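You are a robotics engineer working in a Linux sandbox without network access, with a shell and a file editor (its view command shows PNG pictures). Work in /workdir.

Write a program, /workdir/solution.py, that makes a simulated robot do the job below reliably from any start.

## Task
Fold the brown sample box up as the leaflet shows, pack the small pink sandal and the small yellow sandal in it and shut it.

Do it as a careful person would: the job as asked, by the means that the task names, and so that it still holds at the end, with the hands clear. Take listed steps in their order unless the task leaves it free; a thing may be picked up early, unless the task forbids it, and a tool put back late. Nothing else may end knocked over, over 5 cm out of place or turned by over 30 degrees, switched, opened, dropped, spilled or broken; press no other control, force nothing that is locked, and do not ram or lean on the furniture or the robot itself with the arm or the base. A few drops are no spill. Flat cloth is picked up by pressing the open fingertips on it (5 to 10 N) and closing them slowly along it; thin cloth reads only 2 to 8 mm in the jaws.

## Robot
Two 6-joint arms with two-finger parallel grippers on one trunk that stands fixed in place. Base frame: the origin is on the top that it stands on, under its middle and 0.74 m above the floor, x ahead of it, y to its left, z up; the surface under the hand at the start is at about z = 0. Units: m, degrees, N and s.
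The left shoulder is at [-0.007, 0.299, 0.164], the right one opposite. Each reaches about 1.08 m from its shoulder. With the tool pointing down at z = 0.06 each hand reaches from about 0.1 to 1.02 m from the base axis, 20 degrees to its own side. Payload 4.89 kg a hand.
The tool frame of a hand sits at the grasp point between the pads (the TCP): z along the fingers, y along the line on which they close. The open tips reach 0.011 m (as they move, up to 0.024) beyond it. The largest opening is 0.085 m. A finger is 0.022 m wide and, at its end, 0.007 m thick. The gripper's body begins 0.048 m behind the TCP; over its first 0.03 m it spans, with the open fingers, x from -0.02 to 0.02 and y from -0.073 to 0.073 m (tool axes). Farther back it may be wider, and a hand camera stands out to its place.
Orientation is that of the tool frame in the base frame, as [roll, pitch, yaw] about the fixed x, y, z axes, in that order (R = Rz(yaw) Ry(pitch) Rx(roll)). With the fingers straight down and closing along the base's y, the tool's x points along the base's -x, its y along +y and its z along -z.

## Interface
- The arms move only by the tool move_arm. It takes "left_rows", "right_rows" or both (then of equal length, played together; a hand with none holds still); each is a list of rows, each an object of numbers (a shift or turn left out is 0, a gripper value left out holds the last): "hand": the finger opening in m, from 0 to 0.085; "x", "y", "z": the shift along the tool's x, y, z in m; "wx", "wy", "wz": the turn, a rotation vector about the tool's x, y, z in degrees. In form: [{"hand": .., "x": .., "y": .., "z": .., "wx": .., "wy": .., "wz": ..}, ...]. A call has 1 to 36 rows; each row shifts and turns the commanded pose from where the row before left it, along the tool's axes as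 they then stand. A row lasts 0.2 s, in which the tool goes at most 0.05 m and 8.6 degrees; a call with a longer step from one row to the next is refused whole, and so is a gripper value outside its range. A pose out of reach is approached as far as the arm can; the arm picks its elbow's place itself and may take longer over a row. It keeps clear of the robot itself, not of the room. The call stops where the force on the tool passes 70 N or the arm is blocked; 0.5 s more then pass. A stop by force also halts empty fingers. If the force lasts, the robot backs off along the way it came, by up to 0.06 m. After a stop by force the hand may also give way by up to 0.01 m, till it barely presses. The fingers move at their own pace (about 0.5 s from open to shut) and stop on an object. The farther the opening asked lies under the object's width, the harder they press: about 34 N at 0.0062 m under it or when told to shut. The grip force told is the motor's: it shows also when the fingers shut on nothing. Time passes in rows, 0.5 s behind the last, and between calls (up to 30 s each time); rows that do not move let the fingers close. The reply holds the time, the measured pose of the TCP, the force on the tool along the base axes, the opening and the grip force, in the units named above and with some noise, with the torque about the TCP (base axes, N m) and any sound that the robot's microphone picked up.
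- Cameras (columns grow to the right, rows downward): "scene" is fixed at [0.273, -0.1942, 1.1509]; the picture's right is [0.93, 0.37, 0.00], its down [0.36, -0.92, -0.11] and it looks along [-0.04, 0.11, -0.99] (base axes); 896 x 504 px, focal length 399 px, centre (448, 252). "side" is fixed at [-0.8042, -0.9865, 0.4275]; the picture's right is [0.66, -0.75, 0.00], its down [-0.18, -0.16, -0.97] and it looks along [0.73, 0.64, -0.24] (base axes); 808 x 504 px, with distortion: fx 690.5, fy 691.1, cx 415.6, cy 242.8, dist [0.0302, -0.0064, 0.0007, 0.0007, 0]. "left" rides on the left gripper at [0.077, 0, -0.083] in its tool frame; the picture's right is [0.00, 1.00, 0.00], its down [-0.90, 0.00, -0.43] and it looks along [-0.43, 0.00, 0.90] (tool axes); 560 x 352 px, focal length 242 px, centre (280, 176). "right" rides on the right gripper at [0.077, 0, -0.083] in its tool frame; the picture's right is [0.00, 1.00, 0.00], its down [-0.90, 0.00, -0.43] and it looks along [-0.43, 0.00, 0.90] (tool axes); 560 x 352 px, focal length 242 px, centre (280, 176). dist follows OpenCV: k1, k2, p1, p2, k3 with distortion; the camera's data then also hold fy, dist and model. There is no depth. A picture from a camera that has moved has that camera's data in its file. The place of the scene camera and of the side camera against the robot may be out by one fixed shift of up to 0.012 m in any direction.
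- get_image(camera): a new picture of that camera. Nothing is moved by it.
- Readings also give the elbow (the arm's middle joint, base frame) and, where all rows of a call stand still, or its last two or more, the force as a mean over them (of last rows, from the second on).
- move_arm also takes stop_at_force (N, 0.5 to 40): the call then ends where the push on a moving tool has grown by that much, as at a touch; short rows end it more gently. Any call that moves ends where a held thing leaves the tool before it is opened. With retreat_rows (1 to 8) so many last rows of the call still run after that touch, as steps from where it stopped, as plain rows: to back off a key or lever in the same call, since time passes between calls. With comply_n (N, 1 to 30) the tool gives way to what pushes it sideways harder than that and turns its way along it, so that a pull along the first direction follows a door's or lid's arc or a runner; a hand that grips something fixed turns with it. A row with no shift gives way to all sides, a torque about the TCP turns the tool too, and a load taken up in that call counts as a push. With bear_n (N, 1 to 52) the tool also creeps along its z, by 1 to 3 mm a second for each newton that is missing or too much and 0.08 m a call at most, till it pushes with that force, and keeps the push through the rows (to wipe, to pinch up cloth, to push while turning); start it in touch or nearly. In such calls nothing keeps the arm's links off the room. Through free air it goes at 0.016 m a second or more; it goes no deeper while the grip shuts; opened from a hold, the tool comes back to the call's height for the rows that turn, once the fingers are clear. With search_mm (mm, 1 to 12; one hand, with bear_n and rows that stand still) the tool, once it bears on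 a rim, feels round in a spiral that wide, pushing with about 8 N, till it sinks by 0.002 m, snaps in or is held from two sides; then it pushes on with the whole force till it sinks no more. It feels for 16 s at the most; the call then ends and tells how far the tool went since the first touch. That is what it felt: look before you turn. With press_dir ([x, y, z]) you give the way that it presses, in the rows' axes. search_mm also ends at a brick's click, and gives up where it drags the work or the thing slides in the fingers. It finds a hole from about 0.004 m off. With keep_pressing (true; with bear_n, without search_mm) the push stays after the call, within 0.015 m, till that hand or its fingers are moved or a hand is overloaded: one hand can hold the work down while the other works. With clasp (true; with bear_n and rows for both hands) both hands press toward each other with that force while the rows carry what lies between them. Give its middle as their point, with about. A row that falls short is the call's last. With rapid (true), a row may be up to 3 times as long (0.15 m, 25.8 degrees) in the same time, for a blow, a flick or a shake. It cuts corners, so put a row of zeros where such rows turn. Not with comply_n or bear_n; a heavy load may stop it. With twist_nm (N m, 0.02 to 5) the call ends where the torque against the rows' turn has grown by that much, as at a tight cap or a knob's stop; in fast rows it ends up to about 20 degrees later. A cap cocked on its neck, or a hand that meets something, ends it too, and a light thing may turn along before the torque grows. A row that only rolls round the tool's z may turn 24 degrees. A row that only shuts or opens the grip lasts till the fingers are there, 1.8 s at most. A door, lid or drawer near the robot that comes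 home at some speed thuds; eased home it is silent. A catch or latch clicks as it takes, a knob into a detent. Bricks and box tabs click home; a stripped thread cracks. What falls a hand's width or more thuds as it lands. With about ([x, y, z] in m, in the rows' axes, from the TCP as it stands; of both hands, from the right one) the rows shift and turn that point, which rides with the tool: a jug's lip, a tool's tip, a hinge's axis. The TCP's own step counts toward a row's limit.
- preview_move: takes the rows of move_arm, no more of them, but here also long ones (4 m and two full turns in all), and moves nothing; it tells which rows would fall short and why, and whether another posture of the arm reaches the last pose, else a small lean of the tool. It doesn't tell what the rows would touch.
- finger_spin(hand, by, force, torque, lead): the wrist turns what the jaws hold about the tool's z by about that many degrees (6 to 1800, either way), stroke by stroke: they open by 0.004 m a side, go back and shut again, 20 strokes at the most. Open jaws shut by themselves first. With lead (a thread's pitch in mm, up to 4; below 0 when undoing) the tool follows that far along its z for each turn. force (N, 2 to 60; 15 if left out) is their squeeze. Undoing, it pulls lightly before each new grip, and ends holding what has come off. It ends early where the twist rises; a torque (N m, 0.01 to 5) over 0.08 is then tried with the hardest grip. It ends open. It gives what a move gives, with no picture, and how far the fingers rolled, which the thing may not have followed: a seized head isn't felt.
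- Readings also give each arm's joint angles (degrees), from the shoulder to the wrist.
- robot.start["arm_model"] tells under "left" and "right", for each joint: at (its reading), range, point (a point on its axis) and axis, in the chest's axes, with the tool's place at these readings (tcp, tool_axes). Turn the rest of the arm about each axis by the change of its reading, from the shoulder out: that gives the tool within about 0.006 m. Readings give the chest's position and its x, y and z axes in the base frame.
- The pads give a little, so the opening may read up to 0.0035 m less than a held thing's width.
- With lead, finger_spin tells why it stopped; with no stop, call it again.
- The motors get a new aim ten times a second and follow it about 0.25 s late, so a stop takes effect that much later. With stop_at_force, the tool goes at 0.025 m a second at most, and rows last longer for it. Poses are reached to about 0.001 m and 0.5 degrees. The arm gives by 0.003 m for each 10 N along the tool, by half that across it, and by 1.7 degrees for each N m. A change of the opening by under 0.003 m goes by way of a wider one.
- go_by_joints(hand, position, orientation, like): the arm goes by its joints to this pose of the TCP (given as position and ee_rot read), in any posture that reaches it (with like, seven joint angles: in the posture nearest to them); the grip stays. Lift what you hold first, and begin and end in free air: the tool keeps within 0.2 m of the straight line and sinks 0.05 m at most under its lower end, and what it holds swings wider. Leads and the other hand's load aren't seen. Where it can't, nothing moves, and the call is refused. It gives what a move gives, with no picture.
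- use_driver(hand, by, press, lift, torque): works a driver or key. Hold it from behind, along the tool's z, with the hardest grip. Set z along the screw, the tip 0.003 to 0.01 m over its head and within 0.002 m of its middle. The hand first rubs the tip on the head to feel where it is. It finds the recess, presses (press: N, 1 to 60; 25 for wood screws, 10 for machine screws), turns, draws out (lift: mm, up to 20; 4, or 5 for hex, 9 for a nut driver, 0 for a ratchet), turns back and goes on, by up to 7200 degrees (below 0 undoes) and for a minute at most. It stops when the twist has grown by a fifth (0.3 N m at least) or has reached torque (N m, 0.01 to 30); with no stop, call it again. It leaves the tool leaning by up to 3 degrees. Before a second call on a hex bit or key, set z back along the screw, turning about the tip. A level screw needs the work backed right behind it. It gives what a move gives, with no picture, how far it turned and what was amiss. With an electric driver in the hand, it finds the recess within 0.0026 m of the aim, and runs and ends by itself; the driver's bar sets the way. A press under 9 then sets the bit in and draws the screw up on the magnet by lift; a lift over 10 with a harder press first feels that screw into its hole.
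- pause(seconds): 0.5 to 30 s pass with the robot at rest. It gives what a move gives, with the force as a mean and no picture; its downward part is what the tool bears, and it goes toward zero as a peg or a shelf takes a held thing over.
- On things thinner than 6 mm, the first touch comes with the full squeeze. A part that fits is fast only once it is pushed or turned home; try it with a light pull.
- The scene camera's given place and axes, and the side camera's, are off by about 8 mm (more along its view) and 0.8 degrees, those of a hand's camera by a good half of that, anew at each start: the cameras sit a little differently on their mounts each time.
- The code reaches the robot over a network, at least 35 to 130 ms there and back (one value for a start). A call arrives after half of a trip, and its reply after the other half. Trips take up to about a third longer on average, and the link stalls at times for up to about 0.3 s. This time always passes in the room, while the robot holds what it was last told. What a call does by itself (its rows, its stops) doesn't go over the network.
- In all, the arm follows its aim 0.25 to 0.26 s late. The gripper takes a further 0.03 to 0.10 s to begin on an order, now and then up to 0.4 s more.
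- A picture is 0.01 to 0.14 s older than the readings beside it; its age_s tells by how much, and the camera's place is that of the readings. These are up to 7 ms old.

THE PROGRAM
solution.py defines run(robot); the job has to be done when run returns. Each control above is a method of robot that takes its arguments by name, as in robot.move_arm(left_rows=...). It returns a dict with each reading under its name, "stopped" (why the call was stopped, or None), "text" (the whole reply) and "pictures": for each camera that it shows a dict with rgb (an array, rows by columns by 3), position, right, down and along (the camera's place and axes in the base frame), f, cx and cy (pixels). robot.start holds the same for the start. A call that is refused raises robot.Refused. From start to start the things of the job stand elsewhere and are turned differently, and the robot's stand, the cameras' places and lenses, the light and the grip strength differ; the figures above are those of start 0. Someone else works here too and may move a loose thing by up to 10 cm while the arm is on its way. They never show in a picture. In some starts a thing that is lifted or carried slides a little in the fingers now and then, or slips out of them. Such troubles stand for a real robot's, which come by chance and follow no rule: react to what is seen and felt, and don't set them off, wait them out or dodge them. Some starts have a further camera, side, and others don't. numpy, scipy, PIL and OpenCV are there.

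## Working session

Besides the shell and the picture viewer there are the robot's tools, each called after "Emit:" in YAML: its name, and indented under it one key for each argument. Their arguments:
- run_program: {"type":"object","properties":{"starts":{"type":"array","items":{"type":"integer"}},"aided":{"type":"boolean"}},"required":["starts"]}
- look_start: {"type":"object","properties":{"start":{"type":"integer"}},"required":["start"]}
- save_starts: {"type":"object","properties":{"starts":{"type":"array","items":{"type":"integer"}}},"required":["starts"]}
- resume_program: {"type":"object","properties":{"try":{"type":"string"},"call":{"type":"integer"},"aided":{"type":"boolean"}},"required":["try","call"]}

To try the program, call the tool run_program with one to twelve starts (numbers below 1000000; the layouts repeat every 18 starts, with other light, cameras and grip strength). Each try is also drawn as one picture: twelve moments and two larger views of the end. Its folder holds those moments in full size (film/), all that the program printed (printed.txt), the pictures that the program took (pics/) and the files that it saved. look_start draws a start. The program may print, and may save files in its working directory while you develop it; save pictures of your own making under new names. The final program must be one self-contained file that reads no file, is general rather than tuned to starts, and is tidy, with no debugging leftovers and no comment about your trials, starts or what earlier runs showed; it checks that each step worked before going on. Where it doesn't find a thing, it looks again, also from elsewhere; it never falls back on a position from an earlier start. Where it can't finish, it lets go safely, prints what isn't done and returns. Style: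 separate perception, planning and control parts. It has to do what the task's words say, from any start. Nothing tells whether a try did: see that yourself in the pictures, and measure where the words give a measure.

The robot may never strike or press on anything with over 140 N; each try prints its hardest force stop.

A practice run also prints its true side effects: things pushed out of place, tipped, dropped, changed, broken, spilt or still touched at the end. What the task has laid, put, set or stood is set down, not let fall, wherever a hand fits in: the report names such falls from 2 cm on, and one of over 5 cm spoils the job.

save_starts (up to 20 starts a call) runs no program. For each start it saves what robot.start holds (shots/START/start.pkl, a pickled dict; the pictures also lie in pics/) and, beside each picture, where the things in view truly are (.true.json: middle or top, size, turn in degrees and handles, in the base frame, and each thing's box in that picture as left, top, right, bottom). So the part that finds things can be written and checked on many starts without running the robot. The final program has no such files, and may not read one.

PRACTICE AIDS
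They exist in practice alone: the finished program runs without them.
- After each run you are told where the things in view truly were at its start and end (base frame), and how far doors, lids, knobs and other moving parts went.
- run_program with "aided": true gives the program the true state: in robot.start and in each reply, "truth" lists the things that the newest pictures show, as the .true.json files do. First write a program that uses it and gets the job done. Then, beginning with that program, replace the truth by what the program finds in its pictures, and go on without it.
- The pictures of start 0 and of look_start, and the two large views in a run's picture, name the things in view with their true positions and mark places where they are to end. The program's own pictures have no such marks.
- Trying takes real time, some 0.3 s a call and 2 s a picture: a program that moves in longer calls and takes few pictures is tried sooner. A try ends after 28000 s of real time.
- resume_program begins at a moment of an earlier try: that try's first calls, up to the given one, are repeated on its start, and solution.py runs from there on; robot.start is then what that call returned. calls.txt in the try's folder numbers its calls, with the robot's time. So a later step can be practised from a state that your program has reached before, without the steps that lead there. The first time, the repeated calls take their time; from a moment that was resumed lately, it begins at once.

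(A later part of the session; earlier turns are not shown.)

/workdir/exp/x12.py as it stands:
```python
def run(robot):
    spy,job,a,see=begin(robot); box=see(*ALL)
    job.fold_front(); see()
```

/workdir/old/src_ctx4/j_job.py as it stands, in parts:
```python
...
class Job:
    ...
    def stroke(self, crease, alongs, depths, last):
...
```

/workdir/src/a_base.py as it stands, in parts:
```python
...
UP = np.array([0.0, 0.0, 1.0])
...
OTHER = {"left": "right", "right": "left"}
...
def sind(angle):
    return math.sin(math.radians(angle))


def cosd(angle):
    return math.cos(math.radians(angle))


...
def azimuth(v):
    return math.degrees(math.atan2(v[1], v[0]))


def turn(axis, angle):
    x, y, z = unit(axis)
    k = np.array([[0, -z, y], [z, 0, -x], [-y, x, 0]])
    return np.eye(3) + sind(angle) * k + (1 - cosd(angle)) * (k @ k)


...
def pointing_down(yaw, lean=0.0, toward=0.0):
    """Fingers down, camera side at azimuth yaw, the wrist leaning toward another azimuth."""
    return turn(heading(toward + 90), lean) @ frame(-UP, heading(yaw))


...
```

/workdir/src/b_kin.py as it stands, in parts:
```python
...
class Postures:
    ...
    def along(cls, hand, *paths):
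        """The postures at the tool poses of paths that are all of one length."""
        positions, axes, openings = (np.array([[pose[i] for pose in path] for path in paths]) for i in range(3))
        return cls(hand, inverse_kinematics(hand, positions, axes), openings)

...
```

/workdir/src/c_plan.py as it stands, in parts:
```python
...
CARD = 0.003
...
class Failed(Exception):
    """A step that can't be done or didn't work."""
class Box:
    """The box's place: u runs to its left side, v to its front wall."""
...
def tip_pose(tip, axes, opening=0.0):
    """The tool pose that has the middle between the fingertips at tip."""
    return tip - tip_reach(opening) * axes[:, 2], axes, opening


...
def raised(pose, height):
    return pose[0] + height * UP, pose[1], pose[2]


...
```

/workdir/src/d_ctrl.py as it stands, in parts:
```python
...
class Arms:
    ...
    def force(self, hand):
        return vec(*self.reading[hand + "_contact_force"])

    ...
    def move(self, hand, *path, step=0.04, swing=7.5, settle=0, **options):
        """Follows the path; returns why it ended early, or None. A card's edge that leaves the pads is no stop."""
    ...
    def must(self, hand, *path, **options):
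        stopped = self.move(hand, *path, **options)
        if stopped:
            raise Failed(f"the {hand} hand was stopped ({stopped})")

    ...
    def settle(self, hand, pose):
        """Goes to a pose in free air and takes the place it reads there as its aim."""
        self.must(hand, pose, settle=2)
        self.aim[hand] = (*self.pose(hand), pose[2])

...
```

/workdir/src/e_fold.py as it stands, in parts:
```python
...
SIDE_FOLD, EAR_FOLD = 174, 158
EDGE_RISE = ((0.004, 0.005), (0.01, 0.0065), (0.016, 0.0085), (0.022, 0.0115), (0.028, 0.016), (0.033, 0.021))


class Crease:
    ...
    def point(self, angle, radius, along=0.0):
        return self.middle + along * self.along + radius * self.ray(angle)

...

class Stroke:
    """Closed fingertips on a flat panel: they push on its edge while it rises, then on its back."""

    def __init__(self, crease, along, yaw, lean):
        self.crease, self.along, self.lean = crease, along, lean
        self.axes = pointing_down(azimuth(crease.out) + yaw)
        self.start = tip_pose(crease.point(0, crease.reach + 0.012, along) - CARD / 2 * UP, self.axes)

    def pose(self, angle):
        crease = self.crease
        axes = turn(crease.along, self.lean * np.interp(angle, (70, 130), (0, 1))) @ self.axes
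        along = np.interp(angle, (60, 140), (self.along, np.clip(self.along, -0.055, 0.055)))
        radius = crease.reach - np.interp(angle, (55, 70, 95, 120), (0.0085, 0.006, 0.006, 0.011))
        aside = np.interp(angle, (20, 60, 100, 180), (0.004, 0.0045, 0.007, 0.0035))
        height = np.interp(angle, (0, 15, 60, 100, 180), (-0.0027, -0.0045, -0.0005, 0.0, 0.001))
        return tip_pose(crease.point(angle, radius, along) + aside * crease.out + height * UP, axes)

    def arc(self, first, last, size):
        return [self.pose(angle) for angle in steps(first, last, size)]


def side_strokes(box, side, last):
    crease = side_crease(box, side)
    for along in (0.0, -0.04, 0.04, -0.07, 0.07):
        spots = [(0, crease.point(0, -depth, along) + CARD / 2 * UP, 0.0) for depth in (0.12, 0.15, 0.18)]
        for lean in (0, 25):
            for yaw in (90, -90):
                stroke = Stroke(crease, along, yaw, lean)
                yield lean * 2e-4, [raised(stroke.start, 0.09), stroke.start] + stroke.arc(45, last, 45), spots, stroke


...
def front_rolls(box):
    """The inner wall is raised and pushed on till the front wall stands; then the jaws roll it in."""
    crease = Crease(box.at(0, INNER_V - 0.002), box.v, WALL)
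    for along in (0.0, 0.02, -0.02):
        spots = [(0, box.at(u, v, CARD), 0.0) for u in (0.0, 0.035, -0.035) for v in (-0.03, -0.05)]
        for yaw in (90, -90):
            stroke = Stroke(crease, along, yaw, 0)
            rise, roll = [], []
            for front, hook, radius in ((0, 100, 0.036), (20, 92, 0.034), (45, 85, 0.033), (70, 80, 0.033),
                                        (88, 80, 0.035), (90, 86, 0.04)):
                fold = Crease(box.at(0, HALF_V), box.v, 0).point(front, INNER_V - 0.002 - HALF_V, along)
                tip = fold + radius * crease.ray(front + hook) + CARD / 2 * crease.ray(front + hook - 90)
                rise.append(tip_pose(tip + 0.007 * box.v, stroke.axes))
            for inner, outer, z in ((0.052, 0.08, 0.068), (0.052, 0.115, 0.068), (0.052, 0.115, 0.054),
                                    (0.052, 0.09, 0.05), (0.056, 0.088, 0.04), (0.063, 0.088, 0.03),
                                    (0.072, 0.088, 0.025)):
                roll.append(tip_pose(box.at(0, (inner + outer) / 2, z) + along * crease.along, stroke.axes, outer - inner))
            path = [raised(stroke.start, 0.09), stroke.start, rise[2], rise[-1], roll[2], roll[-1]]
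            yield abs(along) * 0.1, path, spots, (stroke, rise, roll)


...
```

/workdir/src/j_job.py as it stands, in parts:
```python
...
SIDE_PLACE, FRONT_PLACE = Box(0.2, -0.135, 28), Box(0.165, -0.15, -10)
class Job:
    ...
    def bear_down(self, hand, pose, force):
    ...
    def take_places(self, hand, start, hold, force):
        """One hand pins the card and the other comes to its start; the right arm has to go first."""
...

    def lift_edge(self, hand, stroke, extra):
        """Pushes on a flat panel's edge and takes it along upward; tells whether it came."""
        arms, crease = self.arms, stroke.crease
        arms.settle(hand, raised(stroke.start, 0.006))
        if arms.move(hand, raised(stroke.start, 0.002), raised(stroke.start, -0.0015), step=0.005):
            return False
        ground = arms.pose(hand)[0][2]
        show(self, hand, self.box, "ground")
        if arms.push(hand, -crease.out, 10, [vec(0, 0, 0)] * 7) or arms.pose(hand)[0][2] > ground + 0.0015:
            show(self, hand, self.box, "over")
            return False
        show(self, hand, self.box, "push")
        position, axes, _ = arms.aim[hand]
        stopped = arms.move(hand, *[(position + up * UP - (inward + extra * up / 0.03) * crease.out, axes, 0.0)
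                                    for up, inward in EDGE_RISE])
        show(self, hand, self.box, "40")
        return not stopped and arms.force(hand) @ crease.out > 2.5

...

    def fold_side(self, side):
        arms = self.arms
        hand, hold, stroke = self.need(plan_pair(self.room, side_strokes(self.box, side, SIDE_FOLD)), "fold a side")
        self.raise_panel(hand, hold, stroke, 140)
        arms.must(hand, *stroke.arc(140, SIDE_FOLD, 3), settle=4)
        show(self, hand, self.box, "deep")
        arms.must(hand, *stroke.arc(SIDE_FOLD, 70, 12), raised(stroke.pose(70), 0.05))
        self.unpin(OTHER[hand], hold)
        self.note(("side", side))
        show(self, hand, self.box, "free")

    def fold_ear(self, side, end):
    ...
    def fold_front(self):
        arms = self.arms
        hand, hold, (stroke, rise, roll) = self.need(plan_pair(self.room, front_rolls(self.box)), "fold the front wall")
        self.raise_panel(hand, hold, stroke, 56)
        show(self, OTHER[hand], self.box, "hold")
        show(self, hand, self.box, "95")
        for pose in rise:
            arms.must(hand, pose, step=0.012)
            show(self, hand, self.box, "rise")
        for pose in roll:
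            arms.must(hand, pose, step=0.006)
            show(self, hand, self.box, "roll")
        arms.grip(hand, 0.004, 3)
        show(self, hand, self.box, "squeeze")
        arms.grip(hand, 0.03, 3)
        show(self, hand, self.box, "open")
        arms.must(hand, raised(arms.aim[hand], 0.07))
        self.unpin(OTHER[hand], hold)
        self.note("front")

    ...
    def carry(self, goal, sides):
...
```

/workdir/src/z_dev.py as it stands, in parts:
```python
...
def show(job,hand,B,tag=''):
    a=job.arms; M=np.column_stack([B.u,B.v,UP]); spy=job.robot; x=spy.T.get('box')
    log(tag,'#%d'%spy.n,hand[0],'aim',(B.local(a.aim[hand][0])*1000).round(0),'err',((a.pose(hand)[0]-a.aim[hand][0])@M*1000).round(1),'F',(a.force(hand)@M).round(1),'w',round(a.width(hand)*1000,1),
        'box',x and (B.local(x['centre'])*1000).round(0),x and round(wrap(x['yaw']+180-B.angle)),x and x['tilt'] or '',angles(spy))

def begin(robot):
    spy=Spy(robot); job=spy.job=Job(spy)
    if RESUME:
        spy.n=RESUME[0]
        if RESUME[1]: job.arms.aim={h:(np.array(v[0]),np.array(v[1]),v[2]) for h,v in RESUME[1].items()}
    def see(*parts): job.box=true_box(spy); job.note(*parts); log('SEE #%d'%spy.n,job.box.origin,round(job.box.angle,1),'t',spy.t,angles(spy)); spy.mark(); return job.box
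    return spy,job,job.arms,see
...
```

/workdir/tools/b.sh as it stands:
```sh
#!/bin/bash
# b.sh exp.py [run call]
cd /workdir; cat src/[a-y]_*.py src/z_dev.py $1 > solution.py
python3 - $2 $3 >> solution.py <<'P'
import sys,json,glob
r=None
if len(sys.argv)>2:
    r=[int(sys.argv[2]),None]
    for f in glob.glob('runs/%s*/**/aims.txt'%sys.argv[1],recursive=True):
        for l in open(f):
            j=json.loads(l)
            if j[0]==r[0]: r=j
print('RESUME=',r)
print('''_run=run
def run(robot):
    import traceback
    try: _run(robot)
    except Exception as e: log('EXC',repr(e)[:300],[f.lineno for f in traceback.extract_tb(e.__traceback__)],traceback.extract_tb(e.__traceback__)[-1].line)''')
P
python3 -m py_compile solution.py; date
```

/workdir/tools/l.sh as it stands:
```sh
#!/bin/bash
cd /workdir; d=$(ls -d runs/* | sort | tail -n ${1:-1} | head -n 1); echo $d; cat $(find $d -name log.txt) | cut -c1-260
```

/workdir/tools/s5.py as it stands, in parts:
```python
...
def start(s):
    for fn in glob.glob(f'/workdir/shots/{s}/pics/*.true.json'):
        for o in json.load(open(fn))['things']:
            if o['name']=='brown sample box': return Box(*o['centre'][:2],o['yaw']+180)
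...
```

```bash
cd /workdir; python3 - <<'E'
s=open('src/e_fold.py').read()
a=s.index("class Stroke:"); b=s.index("    def arc(self")
s=s[:a]+'''class Stroke:
    """Closed fingertips on a flat panel: they push on its edge while it rises, then on its back."""

    def __init__(self, crease, along, yaw, lean):
        self.crease, self.along, self.lean = crease, along, lean
        self.axes = pointing_down(azimuth(crease.out) + yaw)
        self.start = self.at(crease.reach + FINGER + 0.006, 0.006, RAKE)

    def at(self, out, up, lean=0.0, along=None):
        """The fingertips that far out from the crease and over the table."""
        crease = self.crease
        tip = crease.point(0, out, self.along if along is None else along) + (up - CARD / 2) * UP
        return tip_pose(tip, turn(crease.along, lean) @ self.axes)

    def prise(self, radius, depth):
        """The arc on which friction takes the edge along."""
        return [self.at((radius - 5e-5 * angle) * cosd(angle) + FINGER, radius * sind(angle) - depth, RAKE)
                for angle in (3, 7, 13, 20, 28, 36, 44)]

    def pose(self, angle):
        reach = self.crease.reach
        if angle <= 90:
            return self.at(reach * cosd(angle) + 0.0025, max(0.002, reach * sind(angle) - 0.011))
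        return self.at((reach - 0.011) * cosd(angle) + np.interp(angle, (100, 180), (0.0025, 0.0)),
                       (reach - 0.011) * sind(angle) + 0.0005, self.lean * np.interp(angle, (90, 135), (0, 1)),
                       np.interp(angle, (90, 150), (self.along, np.clip(self.along, -0.055, 0.055))))

'''+s[b:]
s=s.replace("EDGE_RISE = ((0.004, 0.005), (0.01, 0.0065), (0.016, 0.0085), (0.022, 0.0115), (0.028, 0.016), (0.033, 0.021))\n","FINGER, RAKE = 0.0065, -4\n")
open('src/e_fold.py','w').write(s)
s=open('src/j_job.py').read()
a=s.index("    def lift_edge("); b=s.index("    def fold_side(")
s=s[:a]+'''    def prise_edge(self, hand, stroke):
        """Pushes on a flat panel's edge and takes it along upward, so that it stays ajar; tells whether it came."""
        arms, out = self.arms, stroke.crease.out
        radius, depth = stroke.crease.reach + 0.006, 0.0025
        arms.settle(hand, stroke.start)
        for _ in range(3):
            if arms.move(hand, stroke.at(radius + FINGER, -depth, RAKE), step=0.004):
                return False
            if arms.force(hand)[2] > 5:
                break
            depth += (8 - arms.force(hand)[2]) / 3500
        ground = arms.pose(hand)[0][2]
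        show(self, hand, self.box, "ground")
        radius -= 0.008
        for _ in range(6):
            if arms.move(hand, stroke.at(radius + FINGER, -depth, RAKE), step=0.004) or arms.pose(hand)[0][2] > ground + 0.0018:
                show(self, hand, self.box, "over")
                return False
            felt = arms.force(hand) @ out
            show(self, hand, self.box, "push")
            if felt > 10:
                break
            radius -= min(0.0035, (13 - felt) / 2000)
        stopped = arms.move(hand, *stroke.prise(radius, depth))
        show(self, hand, self.box, "prised")
        return not stopped and arms.force(hand) @ out > 2

    def raise_panel(self, hand, hold, stroke):
        """Prises a flat panel ajar, then takes it with the fingers' backs till it stands."""
        arms, holder = self.arms, OTHER[hand]
        self.take_places(hand, raised(stroke.start, 0.085), hold, 40)
        for _ in range(8):
            came = self.prise_edge(hand, stroke)
            clear = raised(stroke.start, max(arms.aim[hand][0][2] - stroke.start[0][2], 0.0))
            if came:
                arms.must(hand, clear, stroke.start, step=0.015)
                show(self, hand, self.box, "ajar")
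                arms.move(hand, stroke.pose(5), *stroke.arc(5, 75, 7))
                show(self, hand, self.box, "75")
                if arms.force(hand) @ stroke.crease.out > 1.8:
                    return
                clear = raised(stroke.start, 0.045)
            arms.move(hand, clear)
            if arms.force(holder)[2] < 25:
                self.bear_down(holder, hold, 40)
        raise Failed("the fingertips don't catch the panel's edge")

'''+s[b:]
s=s.replace('''        self.raise_panel(hand, hold, stroke, 140)
        arms.must(hand, *stroke.arc(140, SIDE_FOLD, 3), settle=4)''','''        self.raise_panel(hand, hold, stroke)
        arms.must(hand, *stroke.arc(75, 145, 7), *stroke.arc(145, SIDE_FOLD, 3), settle=4)''')
s=s.replace("self.raise_panel(hand, hold, stroke, 56)","self.raise_panel(hand, hold, stroke)")
s=s.replace("*stroke.arc(SIDE_FOLD, 70, 12), raised(stroke.pose(70), 0.05))","*stroke.arc(SIDE_FOLD, 65, 12), raised(stroke.pose(65), 0.06))")
open('src/j_job.py','w').write(s)
E
grep -n "raised(stroke.start, 0.09)" src/*.py; sed -i 's/raised(stroke.start, 0.09)/raised(stroke.start, 0.085)/' src/e_fold.py
cat > exp/x11.py <<'E'
def run(robot):
    spy,job,a,see=begin(robot); box=see(('side',1))
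    job.fold_side(-1); see()
    job.carry(SIDE_PLACE,(1,-1)); see()
    for s,e in ((1,1),(1,-1),(-1,1)): job.fold_ear(s,e); see()
    job.carry(Box(0.16,-0.13,-4),(1,-1)); see()
    job.fold_ear(-1,-1); see()
    job.fold_front(); see()
E
tools/b.sh exp/x11.py 042 41
```

```text
src/e_fold.py:69:                yield lean * 2e-4, [raised(stroke.start, 0.09), stroke.start] + stroke.arc(45, last, 45), spots, stroke
src/e_fold.py:104:            path = [raised(stroke.start, 0.09), stroke.start, rise[2], rise[-1], roll[2], roll[-1]]
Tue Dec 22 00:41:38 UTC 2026
```

Emit:
resume_program:
  try: "042_start0"
  call: 41
  aided: true

```text
start 0: the program ran to its end; ended at 324 s after 104 calls; force stops 0; side effects: none; picture: runs/048_start0/film.png
truly, at the start (base frame, m): brown sample box middle [0.153, -0.208, 0.002], turned -178.0 degrees; small pink sandal middle [0.058, 0.243, 0.015], turned 25.0 degrees; brown sample box inside top [0.153, -0.21, 0.003], turned -178.0 degrees; small yellow sandal middle [0.193, 0.066, 0.015], turned -149.0 degrees; box leaflet middle [0.609, -0.33, 0.133], turned -93.0 degrees; grey t-shirt middle [0.43, -0.019, 0.047]; folded teal t-shirt middle [0.467, -0.724, 0.029], turned -89.0 degrees; folded teal t-shirt middle [0.484, -0.719, 0.009], turned -91.0 degrees; brown sample box left lid wing middle [0.28, -0.434, 0.002], turned to 0.0 degrees (shut 90.0, open 0.0); jewel stud middle [0.438, 0.234, 0.022], turned 0.0 degrees; brown sample box left back ear middle [0.287, -0.317, 0.002], turned to 0.0 degrees (shut 90.0, open 0.0); low glitter strap middle [0.524, 0.302, 0.025], turned 0.0 degrees; tall silver strap middle [0.47, 0.302, 0.034], turned 0.0 degrees; brown sample box left front ear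 middle [0.28, -0.092, 0.002], turned to -0.0 degrees (shut 90.0, open 0.0)
truly, at the end (base frame, m): brown sample box middle [0.163, -0.134, 0.002], turned 177.0 degrees; small pink sandal middle [0.058, 0.243, 0.015], turned 25.0 degrees; brown sample box inside top [0.163, -0.136, 0.003], turned 177.0 degrees; small yellow sandal middle [0.103, 0.168, 0.015], turned -169.0 degrees; brown sample box left back ear middle [0.232, -0.227, 0.032], turned to 80.4 degrees (shut 90.0, open 0.0); brown sample box left side middle [0.266, -0.14, 0.031], turned to 86.7 degrees (shut 90.0, open 0.0); brown sample box right front ear middle [0.094, -0.042, 0.032], turned to 80.0 degrees (shut 90.0, open 0.0); brown sample box front wall middle [0.169, -0.019, 0.002], turned to 0.1 degrees (shut 90.0, open 0.0); brown sample box left front ear middle [0.242, -0.051, 0.032], turned to 80.2 degrees (shut 90.0, open 0.0); brown sample box inner wall middle [0.173, 0.035, 0.024], turned to 49.6 degrees (shut 90.0, open 0.0); brown sample box wall top middle [0.171, 0.013, 0.002], turned to 0.4 degrees (shut 90.0, open 0.0); brown sample box back wall middle [0.156, -0.25, 0.002], turned to 0.1 degrees (shut 90.0, open 0.0); brown sample box right side middle [0.06, -0.128, 0.031], turned to 86.7 degrees (shut 90.0, open 0.0); brown sample box right back ear middle [0.083, -0.218, 0.032], turned to 79.8 degrees (shut 90.0, open 0.0); brown sample box lid middle [0.149, -0.36, 0.002], turned to -0.2 degrees (shut 90.0, open 0.0); brown sample box left lid wing middle [0.269, -0.371, 0.002], turned to 0.4 degrees (shut 90.0, open 0.0)
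truly, parts that move: brown sample box left lid wing turns from 90 (shut) to 0 (open) degrees: 0 at the start, 0 to 0.4 on the way, 0.4 at the end; brown sample box left back ear turns from 90 (shut) to 0 (open) degrees: 0 at the start, -39 to 157.2 on the way, 80.4 at the end; brown sample box left front ear turns from 90 (shut) to 0 (open) degrees: -0 at the start, -39 to 157.1 on the way, 80.2 at the end; brown sample box front wall turns from 90 (shut) to 0 (open) degrees: 0.6 at the start, -3.9 to 3.7 on the way, 0.1 at the end; brown sample box wall top turns from 90 (shut) to 0 (open) degrees: 0 at the start, -0.5 to 15 on the way, 0.4 at the end; brown sample box inner wall turns from 90 (shut) to 0 (open) degrees: 0 at the start, 0 to 99.1 on the way, 49.6 at the end; brown sample box right front ear turns from 90 (shut) to 0 (open) degrees: 0.6 at the start, -78.9 to 156.4 on the way, 80 at the end; brown sample box right side turns from 90 (shut) to 0 (open) degrees: 0 at the start, 0 to 162.1 on the way, 86.7 at the end
```

```bash
cd /workdir; tools/l.sh | grep -v -E "^(hold|grip|twisted|shut|there|free)"
```

```text
runs/048_start0
SEE #41 [ 0.204 -0.11   0.   ] 34.5 t 0 lbe=-39 lfe=-39 ls=87
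ground #49 r aim [-171.   70.   20.] err [1.  0.1 3.8] F [-2.5 -1.7  7.4] w 0.0 box [0. 0. 2.] 0  lbe=-39 lfe=-39 ls=87
push #50 r aim [-163.   70.   20.] err [-1.   0.6  3.8] F [-7.2 -2.2 11.4] w 0.0 box [0. 0. 2.] -1  lbe=-39 lfe=-39 ls=87
push #51 r aim [-160.   70.   20.] err [-2.6  0.7  3.8] F [-16.4   0.5  11.2] w 0.0 box [0. 0. 2.] -1  lbe=-39 lfe=-39 ls=87
prised #52 r aim [-143.   70.   57.] err [-3.5 -0.6  3.1] F [-19.3  -2.6  10.5] w 0.0 box [ 1. -1.  2.] 0  lbe=-39 lfe=-39 ls=87 rs=40
ajar #53 r aim [-171.   70.   30.] err [0.3 2.3 1.2] F [ 0.4 -0.1  0.8] w 0.0 box [ 1. -1.  2.] 0  lbe=-39 lfe=-39 ls=87 rs=15
75 #54 r aim [-119.   70.   70.] err [1.6 1.2 1. ] F [-3.1  0.4  2.3] w 0.0 box [ 4. -1.  2.] 0  lbe=-39 lfe=-39 ls=87 rs=85
deep #55 r aim [-54.  55.  30.] err [-1.2  2.5 10.4] F [-14.4   7.5  30.8] w 0.0 box [ 5. -2.  2.] 0  lbe=-39 lfe=-39 ls=87 rbe=-79 rfe=-79 rs=162
SEE #57 [ 0.207 -0.109  0.   ] 36.1 t 127.6 lbe=-39 lfe=-39 ls=87 rbe=-40 rfe=-40 rs=88
SEE #63 [ 0.198 -0.133  0.   ] 28.3 t 144.4 lbe=-39 lfe=-39 ls=86 rbe=-40 rfe=-40 rs=88
SEE #75 [ 0.199 -0.134  0.   ] 28.6 t 175.2 bw=-1 lbe=-39 lfe=80 ls=86 rfe=-40 rs=88
SEE #87 [ 0.2   -0.134  0.   ] 28.9 t 209.9 lbe=81 lfe=80 ls=87 rbe=-40 rs=88
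SEE #98 [ 0.201 -0.135  0.   ] 29.3 t 233.6 fw=-1 lbe=81 lfe=80 ls=87 rbe=-40 rfe=80 rs=86
SEE #104 [ 0.161 -0.131  0.   ] -3.9 t 251.6 lbe=80 lfe=80 ls=87 rbe=-40 rfe=80 rs=88
SEE #115 [ 0.161 -0.132  0.   ] -3.8 t 276.5 lbe=80 lfe=80 ls=87 rbe=80 rfe=80 rs=87
ground #123 l aim [-20. 218.  22.] err [ 1.1 -0.4  2.3] F [-2.   2.  10.1] w 0.0 box [ 1. -1.  1.] 0  lbe=80 lfe=80 ls=87 rbe=80 rfe=80 rs=87
push #124 l aim [-20. 210.  22.] err [1.1 2.1 2.4] F [-0.8  9.3 14.8] w 0.0 box [ 1. -1.  1.] 0  lbe=80 lfe=80 ls=87 rbe=80 rfe=80 rs=87
push #125 l aim [-20. 208.  22.] err [1.2 3.  2.3] F [ 1.5 11.4 16.4] w 0.0 box [ 1. -1.  1.] 0  lbe=80 lfe=80 ls=87 rbe=80 rfe=80 rs=87
prised #126 l aim [-20. 191.  59.] err [1.  4.3 0.4] F [-2.6 18.6 10.3] w 0.0 box [ 1. -2.  1.] 0  iw=24 lbe=80 lfe=80 ls=87 rbe=80 rfe=80 rs=87 wt=15
ajar #127 l aim [-20. 218.  30.] err [ 2.7 -0.9 -1.3] F [-1.  -0.4 -0.4] w 0.0 box [ 1. -2.  1.] 0  iw=7 lbe=80 lfe=80 ls=87 rbe=80 rfe=80 rs=87
75 #128 l aim [-20. 167.  69.] err [ 1.4 -0.5  5.7] F [-4.3  8.3 19.2] w 0.0 box [ 1. -3.  1.] 1  iw=72 lbe=80 lfe=80 ls=87 rbe=80 rfe=80 rs=87 wt=5
95 #128 l aim [-20. 167.  69.] err [ 1.4 -0.5  5.7] F [-4.3  8.3 19.2] w 0.0 box [ 1. -3.  1.] 1  iw=72 lbe=80 lfe=80 ls=87 rbe=80 rfe=80 rs=87 wt=5
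rise #129 l aim [-20. 151.  61.] err [ 1.8 -4.6 13.4] F [-8.  -1.7 37.1] w 0.0 box [ 1. -3.  1.] 1  iw=99 lbe=80 lfe=80 ls=87 rbe=80 rfe=80 rs=87
rise #130 l aim [-20. 141.  79.] err [ 2.7  0.7 -0.2] F [-1.4  1.3  1.6] w 0.0 box [ 2. -3.  1.] 1  fw=4 iw=94 lbe=80 lfe=80 ls=87 rbe=80 rfe=80 rs=87 wt=8
rise #131 l aim [-20. 118.  96.] err [ 3.1 -0.  -0.6] F [ 0.6  0.2 -0.5] w 0.0 box [ 2. -3.  1.] 1  iw=50 lbe=80 lfe=80 ls=87 rbe=80 rfe=80 rs=87
rise #132 l aim [-20.  87. 102.] err [ 2.8 -0.6 -0.5] F [ 0.1  0.8 -0.3] w 0.0 box [ 2. -3.  1.] 1  iw=50 lbe=80 lfe=80 ls=87 rbe=80 rfe=80 rs=87
rise #133 l aim [-20.  62.  97.] err [ 2.8 -1.1 -1.5] F [ 0.1  0.6 -0.8] w 0.0 box [ 2. -3.  1.] 1  iw=50 lbe=80 lfe=80 ls=87 rbe=80 rfe=80 rs=87
rise #134 l aim [-20.  54.  93.] err [ 2.3 -0.5 -1.4] F [ 0.3 -0.1  0.2] w 0.0 box [ 2. -3.  1.] 1  iw=50 lbe=80 lfe=80 ls=87 rbe=80 rfe=80 rs=87
roll #135 l aim [-20.  66.  92.] err [ 2.  -1.8 -0.8] F [-0.1  0.6  0. ] w 27.8 box [ 2. -3.  1.] 1  iw=50 lbe=80 lfe=80 ls=87 rbe=80 rfe=80 rs=87
roll #136 l aim [-20.  84.  86.] err [ 2.7 -1.2 -0.9] F [0.4 1.  0.5] w 62.7 box [ 2. -3.  1.] 1  iw=50 lbe=80 lfe=80 ls=87 rbe=80 rfe=80 rs=87
roll #137 l aim [-20.  84.  72.] err [ 1.8  0.3 -1.3] F [-0.1 -1.   0.1] w 62.7 box [ 2. -3.  1.] 1  iw=50 lbe=80 lfe=80 ls=87 rbe=80 rfe=80 rs=87
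roll #138 l aim [-20.  71.  73.] err [ 1.3 -1.  -1.7] F [-0.2  0.4 -0.5] w 38.2 box [ 2. -3.  1.] 1  iw=50 lbe=80 lfe=80 ls=87 rbe=80 rfe=80 rs=87
roll #139 l aim [-20.  72.  64.] err [ 1.9  0.2 -2. ] F [ 0.4 -0.1  0.2] w 31.7 box [ 2. -3.  1.] 1  iw=50 lbe=80 lfe=80 ls=87 rbe=80 rfe=80 rs=87
roll #140 l aim [-20.  76.  54.] err [ 0.8 -1.2 -1. ] F [ 0.6  0.3 -0.2] w 24.8 box [ 2. -3.  1.] 1  iw=50 lbe=80 lfe=80 ls=87 rbe=80 rfe=80 rs=87
roll #141 l aim [-20.  80.  49.] err [ 1.5 -0.3 -1.3] F [ 0.1  0.3 -0.4] w 16.1 box [ 2. -3.  1.] 1  iw=50 lbe=80 lfe=80 ls=87 rbe=80 rfe=80 rs=87
squeeze #142 l aim [-20.  80.  49.] err [ 1.5 -0.3 -1.3] F [-0.5 -0.   0. ] w 4.0 box [ 2. -3.  1.] 1  iw=50 lbe=80 lfe=80 ls=87 rbe=80 rfe=80 rs=87
open #143 l aim [-20.  80.  49.] err [ 1.4 -0.3 -1.3] F [-0.1 -0.3 -0.2] w 29.9 box [ 2. -2.  1.] 1  iw=50 lbe=80 lfe=80 ls=87 rbe=80 rfe=80 rs=87
SEE #145 [ 0.163 -0.134  0.   ] -3.3 t 324.5 iw=50 lbe=80 lfe=80 ls=87 rbe=80 rfe=80 rs=87
```

```bash
cd /workdir; ls runs/048_start0 runs/048_start0/film runs/048_start0/pics | head -40; ls runs/048_start0/pics | wc -l
```

```text
runs/048_start0:
aims.txt
calls.txt
film
film.png
log.txt
printed.txt
solution.py

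runs/048_start0/film:
00_100s.png
01_112s.png
02_126s.png
03_144s.png
04_162s.png
05_184s.png
06_195s.png
07_218s.png
08_245s.png
09_273s.png
10_305s.png
11_324s.png
0ls: cannot access 'runs/048_start0/pics': No such file or directory
ls: cannot access 'runs/048_start0/pics': No such file or directory
```

View /workdir/runs/048_start0/film.png

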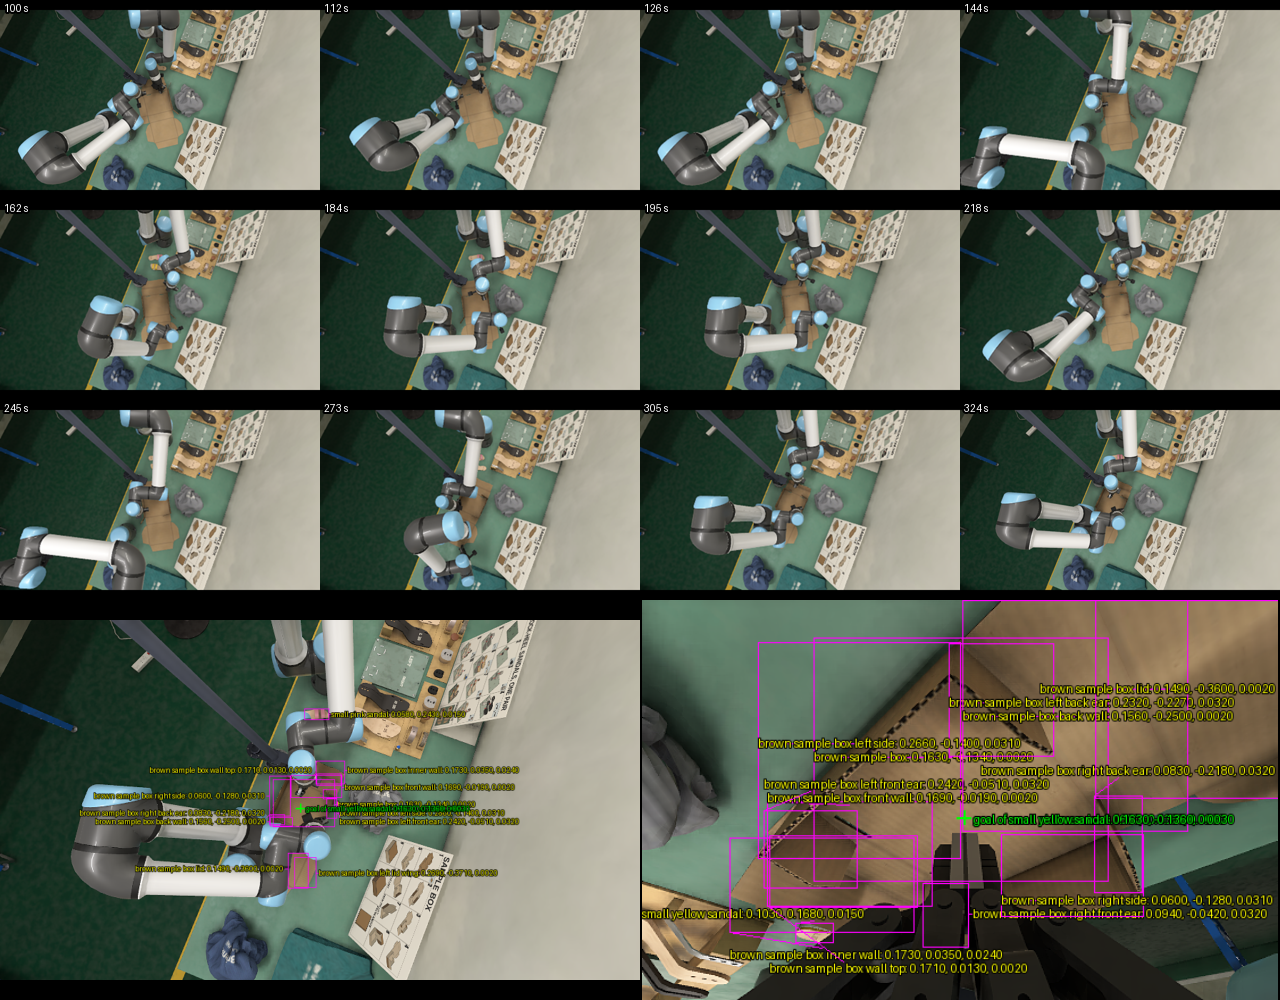

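```bash
cd /workdir; python3 - <<'E'
from PIL import Image
import numpy as np
im=Image.open('runs/048_start0/film.png').convert('RGB').crop((890,815,1040,925)).resize((900,660),Image.LANCZOS)
a=(np.asarray(im)/255.)**0.55*255
im2=Image.open('start0/pics/000_right.png').convert('RGB'); print(im2.size)
b=(np.asarray(im2.crop((130,190,280,300)).resize((900,660),Image.LANCZOS))/255.)**0.55*255
Image.fromarray(np.hstack([a,b]).astype('uint8')).resize((1350,495)).save('v/tip.png')
E
```

```text
(560, 352)
```

View /workdir/v/tip.png

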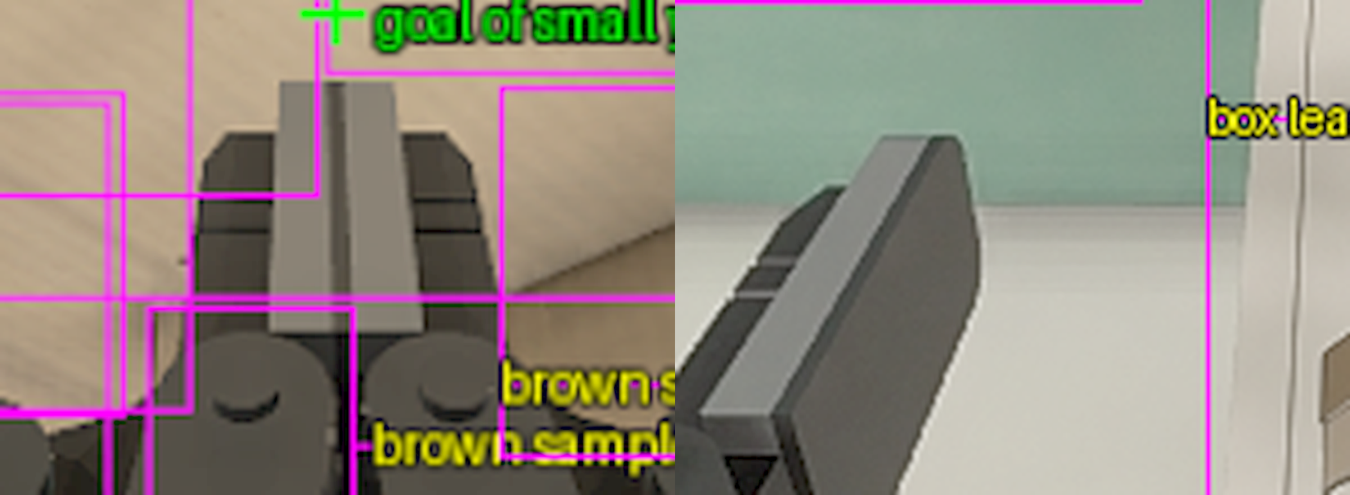

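```bash
cd /workdir; python3 - <<'E'
s=open('src/e_fold.py').read()
a=s.index("    def prise(self"); b=s.index("    def arc(self")
s=s[:a]+'''    def prise(self, radius, depth):
        """The arc on which friction takes the edge along."""
        return [self.at(radius * cosd(angle) + FINGER, radius * sind(angle) - depth, RAKE)
                for angle in (3, 7, 13, 20, 28, 36, 44, 52, 60, 68)]

    def pose(self, angle):
        reach = self.crease.reach
        if angle <= 90:
            return self.at(reach * cosd(angle) + LEDGE[0] - 0.002, max(0.002, reach * sind(angle) - 0.019))
        out, up = behind(angle)
        return self.at((reach - 0.008) * cosd(angle) + out - 0.002, (reach - 0.008) * sind(angle) + up,
                       self.lean * np.interp(angle, (90, 135), (0, 1)),
                       np.interp(angle, (90, 150), (self.along, np.clip(self.along, -0.055, 0.055))))

'''+s[b:]
s=s.replace("FINGER, RAKE = 0.0065, -4\n","FINGER, LEDGE, RAKE = 0.0065, (0.0145, 0.009), -4\n")
s=s.replace('''class Stroke:''','''def behind(angle):
    """Where upright closed fingertips stand from the spot that they touch on a panel at that angle."""
    share = np.interp(angle, (115, 150), (1, 0))
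    return FINGER + share * (LEDGE[0] - FINGER), -share * LEDGE[1]


class Stroke:''')
s=s.replace("self.start = self.at(crease.reach + FINGER + 0.006, 0.006, RAKE)","self.start = self.at(crease.reach + FINGER + 0.009, 0.006, RAKE)")
s=s.replace("rise.append(tip_pose(tip + 0.007 * box.v, stroke.axes))","out, up = behind(front + hook)\n                rise.append(tip_pose(tip + out * box.v + up * UP, stroke.axes))")
open('src/e_fold.py','w').write(s)
s=open('src/j_job.py').read()
s=s.replace('''        stopped = arms.move(hand, *stroke.prise(radius, depth))
        show(self, hand, self.box, "prised")
        return not stopped and arms.force(hand) @ out > 2
''','''        arms.move(hand, *stroke.prise(radius, depth))
        show(self, hand, self.box, "prised")
''').replace("                return False\n","                return\n").replace("so that it stays ajar; tells whether it came.","so that it stays ajar.")
a=s.index("        for _ in range(8):\n            came"); b=s.index('        raise Failed("the fingertips don')
s=s[:a]+'''        ajar = False
        for _ in range(8):
            if not ajar:
                self.prise_edge(hand, stroke)
            arms.must(hand, raised(stroke.start, max(arms.aim[hand][0][2] - stroke.start[0][2], 0.0)), stroke.start, step=0.02)
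            show(self, hand, self.box, "ajar")
            arms.move(hand, stroke.pose(15), *stroke.arc(15, 85, 7))
            show(self, hand, self.box, "85")
            ajar = arms.force(hand)[2] > 8
            if not ajar and arms.force(hand) @ stroke.crease.out > 1.8:
                return
            if arms.force(holder)[2] < 25:
                self.bear_down(holder, hold, 40)
            if not ajar:
                arms.must(hand, raised(stroke.start, 0.04))
'''+s[b:]
s=s.replace("*stroke.arc(75, 145, 7)","*stroke.arc(85, 145, 7)").replace("raised(stroke.pose(65), 0.06))","raised(stroke.pose(65), 0.065))")
open('src/j_job.py','w').write(s)
E
tools/b.sh exp/x12.py 048 115
```

```text
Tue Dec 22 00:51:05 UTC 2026
```

Emit:
resume_program:
  try: "048_start0"
  call: 115
  aided: true

```text
start 0: the program ran to its end; ended at 325 s after 30 calls; force stops 0; side effects: none; picture: runs/049_start0/film.png
truly, at the start (base frame, m): brown sample box middle [0.153, -0.208, 0.002], turned -178.0 degrees; small pink sandal middle [0.058, 0.243, 0.015], turned 25.0 degrees; brown sample box inside top [0.153, -0.21, 0.003], turned -178.0 degrees; small yellow sandal middle [0.193, 0.066, 0.015], turned -149.0 degrees; box leaflet middle [0.609, -0.33, 0.133], turned -93.0 degrees; grey t-shirt middle [0.43, -0.019, 0.047]; folded teal t-shirt middle [0.467, -0.724, 0.029], turned -89.0 degrees; folded teal t-shirt middle [0.484, -0.719, 0.009], turned -91.0 degrees; brown sample box left lid wing middle [0.28, -0.434, 0.002], turned to 0.0 degrees (shut 90.0, open 0.0); jewel stud middle [0.438, 0.234, 0.022], turned 0.0 degrees; brown sample box left back ear middle [0.287, -0.317, 0.002], turned to 0.0 degrees (shut 90.0, open 0.0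); low glitter strap middle [0.524, 0.302, 0.025], turned 0.0 degrees; tall silver strap middle [0.47, 0.302, 0.034], turned 0.0 degrees; brown sample box left front ear middle [0.28, -0.092, 0.002], turned to -0.0 degrees (shut 90.0, open 0.0)
truly, at the end (base frame, m): brown sample box middle [0.163, -0.133, 0.002], turned 176.0 degrees; small pink sandal middle [0.058, 0.243, 0.015], turned 25.0 degrees; brown sample box inside top [0.163, -0.135, 0.003], turned 176.0 degrees; small yellow sandal middle [0.103, 0.168, 0.015], turned -169.0 degrees; brown sample box inner wall middle [0.169, -0.033, 0.068], turned to 71.3 degrees (shut 90.0, open 0.0); brown sample box wall top middle [0.171, -0.009, 0.05], turned to 26.5 degrees (shut 90.0, open 0.0); brown sample box left back ear middle [0.231, -0.226, 0.032], turned to 80.3 degrees (shut 90.0, open 0.0); brown sample box front wall middle [0.169, -0.028, 0.024], turned to 50.4 degrees (shut 90.0, open 0.0); brown sample box left side middle [0.265, -0.14, 0.031], turned to 87.7 degrees (shut 90.0, open 0.0); brown sample box right front ear middle [0.095, -0.043, 0.032], turned to 85.4 degrees (shut 90.0, open 0.0); brown sample box left front ear middle [0.241, -0.052, 0.032], turned to 85.3 degrees (shut 90.0, open 0.0); brown sample box back wall middle [0.156, -0.249, 0.002], turned to 0.2 degrees (shut 90.0, open 0.0); brown sample box right side middle [0.061, -0.127, 0.031], turned to 87.8 degrees (shut 90.0, open 0.0); brown sample box right back ear middle [0.084, -0.217, 0.032], turned to 79.7 degrees (shut 90.0, open 0.0); brown sample box lid middle [0.149, -0.359, 0.002], turned to -0.2 degrees (shut 90.0, open 0.0); brown sample box left lid wing middle [0.268, -0.37, 0.002], turned to 0.4 degrees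 (shut 90.0, open 0.0)
truly, parts that move: brown sample box left lid wing turns from 90 (shut) to 0 (open) degrees: 0 at the start, 0 to 0.5 on the way, 0.4 at the end; brown sample box left back ear turns from 90 (shut) to 0 (open) degrees: 0 at the start, -39 to 156.8 on the way, 80.3 at the end; brown sample box left front ear turns from 90 (shut) to 0 (open) degrees: -0 at the start, -39 to 157.1 on the way, 85.3 at the end; brown sample box front wall turns from 90 (shut) to 0 (open) degrees: 0.6 at the start, -3.3 to 90.5 on the way, 50.4 at the end; brown sample box wall top turns from 90 (shut) to 0 (open) degrees: 0 at the start, -0.6 to 56.6 on the way, 26.5 at the end; brown sample box inner wall turns from 90 (shut) to 0 (open) degrees: 0 at the start, 0 to 131.1 on the way, 71.3 at the end; brown sample box right front ear turns from 90 (shut) to 0 (open) degrees: 0.6 at the start, -78.8 to 156.2 on the way, 85.4 at the end; brown sample box right side turns from 90 (shut) to 0 (open) degrees: 0 at the start, 0 to 162.2 on the way, 87.8 at the end
```

```bash
cd /workdir; tools/l.sh | sed 's/lbe=.. lfe=.. ls=.. rbe=.. rfe=.. rs=..//'
```

```text
runs/049_start0
SEE #115 [ 0.161 -0.132  0.   ] -3.7 t 0 
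ground #123 l aim [-20. 218.  22.] err [0.4 0.9 2.5] F [-4.4  1.8  9.5] w 0.0 box [1. 0. 1.] 0  
push #124 l aim [-20. 210.  22.] err [1.5 1.8 2.3] F [ 1.3  8.1 11.2] w 0.0 box [1. 0. 1.] 0  
push #125 l aim [-20. 207.  22.] err [1.5 3.8 2.3] F [ 0.5 12.6 13.7] w 0.0 box [1. 0. 1.] 0  
prised #126 l aim [-20. 174.  71.] err [1.7 2.7 1.9] F [-6.4  8.3 11.6] w 0.0 box [ 1. -1.  1.] 1  iw=56  wt=10
ajar #127 l aim [-20. 221.  30.] err [ 2.3 -0.9  0.1] F [0.7 0.2 0. ] w 0.0 box [ 2. -1.  1.] 1  iw=25  wt=1
85 #128 l aim [-20. 167.  63.] err [ 1.5 -0.9  0.7] F [0.6 3.4 1. ] w 0.0 box [ 2. -1.  1.] 1  fw=4 iw=72  wt=12
hold #128 r aim [ 40. -35.  15.] err [ 1.8  0.9 13. ] F [-6.4 -1.3 40.7] w 0.0 box [ 2. -1.  1.] 1  fw=4 iw=72  wt=12
95 #128 l aim [-20. 167.  63.] err [ 1.5 -0.9  0.7] F [0.6 3.4 1. ] w 0.0 box [ 2. -1.  1.] 1  fw=4 iw=72  wt=12
rise #129 l aim [-20. 159.  52.] err [2.4 0.1 1. ] F [-0.7  3.   1.8] w 0.0 box [ 2. -1.  1.] 1  iw=86  wt=12
rise #130 l aim [-20. 148.  70.] err [2.9 1.7 0.3] F [-0.5  3.9  1.4] w 0.0 box [ 2. -1.  1.] 1  fw=15 iw=81  wt=11
rise #131 l aim [-20. 122.  91.] err [2.2 1.5 0.3] F [-1.5  2.3  0.9] w 0.0 box [ 2. -1.  1.] 1  fw=36 iw=82  wt=10
rise #132 l aim [-20.  87. 102.] err [2.3 0.4 1. ] F [0.7 1.9 1.7] w 0.0 box [ 2. -1.  1.] 1  fw=62 iw=78  wt=10
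rise #133 l aim [-20.  61.  97.] err [ 2.8  0.8 -0.1] F [0.4 0.9 2.4] w 0.0 box [ 2. -1.  1.] 1  fw=81 iw=80  wt=10
rise #134 l aim [-20.  53.  93.] err [2.  0.  0.4] F [-0.8  0.4  2.9] w 0.0 box [ 2. -1.  1.] 1  fw=87 iw=80  wt=10
roll #135 l aim [-20.  66.  92.] err [ 1.6 -0.5  0.6] F [-0.2  0.3  2.8] w 28.3 box [ 2. -1.  1.] 1  fw=82 iw=85  wt=10
roll #136 l aim [-20.  84.  86.] err [ 1.9 -0.2  0.5] F [-1.1  0.4  2.5] w 62.8 box [ 2. -1.  1.] 1  fw=77 iw=89  wt=10
roll #137 l aim [-20.  84.  72.] err [ 2.  -1.6  4.5] F [ 0.  -3.4 12.4] w 65.0 box [ 2. -1.  1.] 1  fw=80 iw=98  wt=10
roll #138 l aim [-20.  71.  73.] err [ 0.3  0.5 -0.9] F [0.9 1.2 3.2] w 41.0 box [ 2. -1.  1.] 1  fw=87 iw=108  wt=10
roll #139 l aim [-20.  72.  64.] err [1.4 0.3 0.7] F [-0.3 -1.4  3.5] w 32.1 box [ 2. -1.  1.] 1  fw=88 iw=122  wt=10
roll #140 l aim [-20.  76.  54.] err [ 1.4 -1.   4.3] F [ 0.4 -1.4 12.1] w 24.7 box [ 2. -1.  1.] 1  fw=90 iw=131  wt=15
roll #141 l aim [-20.  80.  49.] err [ 1.1 -2.8  5.2] F [-3.  -6.5 11.9] w 19.4 box [ 2. -1.  1.] 1  fw=90 iw=129  wt=29
squeeze #142 l aim [-20.  80.  49.] err [1.4 1.8 0.6] F [0.7 6.2 7.1] w 9.1 box [ 2. -1.  1.] 1  fw=90 iw=122  wt=56
open #143 l aim [-20.  80.  49.] err [1.4 1.3 0.8] F [ 0.4 -3.3  0.1] w 30.5 box [ 2. -1.  1.] 1  fw=89 iw=116  wt=44
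SEE #145 [ 0.163 -0.133  0.   ] -3.6 t 325.1 fw=50 iw=71  wt=26
```

```bash
cd /workdir; python3 - <<'E'
s=open('src/j_job.py').read()
s=s.replace('''        show(self, hand, self.box, "squeeze")
''','''        show(self, hand, self.box, "squeeze")
        for _ in range(4):
            arms.move(hand, raised(arms.aim[hand], -0.003))
            show(self, hand, self.box, "sink")
''')
s=s.replace('''        for pose in rise:
            arms.must(hand, pose, step=0.012)
            show(self, hand, self.box, "rise")
''','''        arms.must(hand, *rise, step=0.012)
        show(self, hand, self.box, "rise")
''')
open('src/j_job.py','w').write(s)
E
tools/b.sh exp/x12.py 048 115
```

```text
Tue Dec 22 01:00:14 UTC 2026
```

Emit:
resume_program:
  try: "048_start0"
  call: 115
  aided: true

```text
start 0: the program ran to its end; ended at 328 s after 30 calls; force stops 0; side effects: sample box is still touched; picture: runs/050_start0/film.png
truly, at the start (base frame, m): brown sample box middle [0.153, -0.208, 0.002], turned -178.0 degrees; small pink sandal middle [0.058, 0.243, 0.015], turned 25.0 degrees; brown sample box inside top [0.153, -0.21, 0.003], turned -178.0 degrees; small yellow sandal middle [0.193, 0.066, 0.015], turned -149.0 degrees; box leaflet middle [0.609, -0.33, 0.133], turned -93.0 degrees; grey t-shirt middle [0.43, -0.019, 0.047]; folded teal t-shirt middle [0.467, -0.724, 0.029], turned -89.0 degrees; folded teal t-shirt middle [0.484, -0.719, 0.009], turned -91.0 degrees; brown sample box left lid wing middle [0.28, -0.434, 0.002], turned to 0.0 degrees (shut 90.0, open 0.0); jewel stud middle [0.438, 0.234, 0.022], turned 0.0 degrees; brown sample box left back ear middle [0.287, -0.317, 0.002], turned to 0.0 degrees (shut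 90.0, open 0.0); low glitter strap middle [0.524, 0.302, 0.025], turned 0.0 degrees; tall silver strap middle [0.47, 0.302, 0.034], turned 0.0 degrees; brown sample box left front ear middle [0.28, -0.092, 0.002], turned to -0.0 degrees (shut 90.0, open 0.0)
truly, at the end (base frame, m): brown sample box middle [0.163, -0.127, 0.002], turned 176.0 degrees; small pink sandal middle [0.058, 0.243, 0.015], turned 25.0 degrees; brown sample box inside top [0.163, -0.128, 0.003], turned 176.0 degrees; small yellow sandal middle [0.103, 0.168, 0.015], turned -169.0 degrees; brown sample box inner wall middle [0.17, -0.03, 0.065], turned to 73.6 degrees (shut 90.0, open 0.0); brown sample box left back ear middle [0.231, -0.22, 0.032], turned to 80.1 degrees (shut 90.0, open 0.0); brown sample box left side middle [0.265, -0.134, 0.031], turned to 87.8 degrees (shut 90.0, open 0.0); brown sample box wall top middle [0.171, -0.004, 0.051], turned to 31.2 degrees (shut 90.0, open 0.0); brown sample box front wall middle [0.17, -0.022, 0.024], turned to 51.6 degrees (shut 90.0, open 0.0); brown sample box back wall middle [0.155, -0.242, 0.002], turned to 0.0 degrees (shut 90.0, open 0.0); brown sample box right front ear middle [0.096, -0.037, 0.032], turned to 85.6 degrees (shut 90.0, open 0.0); brown sample box left front ear middle [0.242, -0.046, 0.032], turned to 85.6 degrees (shut 90.0, open 0.0); brown sample box right back ear middle [0.084, -0.21, 0.032], turned to 79.3 degrees (shut 90.0, open 0.0); brown sample box right side middle [0.061, -0.12, 0.031], turned to 87.9 degrees (shut 90.0, open 0.0); brown sample box lid middle [0.148, -0.353, 0.002], turned to -0.0 degrees (shut 90.0, open 0.0); brown sample box left lid wing middle [0.267, -0.364, 0.002], turned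 to 0.4 degrees (shut 90.0, open 0.0)
truly, parts that move: brown sample box left lid wing turns from 90 (shut) to 0 (open) degrees: 0 at the start, 0 to 0.4 on the way, 0.4 at the end; brown sample box left back ear turns from 90 (shut) to 0 (open) degrees: 0 at the start, 0 to 80.4 on the way, 80.1 at the end; brown sample box left front ear turns from 90 (shut) to 0 (open) degrees: -0 at the start, -0 to 91 on the way, 85.6 at the end; brown sample box right back ear turns from 90 (shut) to 0 (open) degrees: 79.7 at the start, 79.3 to 79.7 on the way, 79.3 at the end; brown sample box right side turns from 90 (shut) to 0 (open) degrees: 86.6 at the start, 82.7 to 87.9 on the way, 87.9 at the end; brown sample box back wall turns from 90 (shut) to 0 (open) degrees: -0 at the start, -0.2 to 0.2 on the way, 0 at the end; brown sample box lid flap turns from 90 (shut) to 0 (open) degrees: -0 at the start, -0 to -0 on the way, -0 at the end; brown sample box right front ear turns from 90 (shut) to 0 (open) degrees: 79.9 at the start, 79.8 to 91 on the way, 85.6 at the end
```

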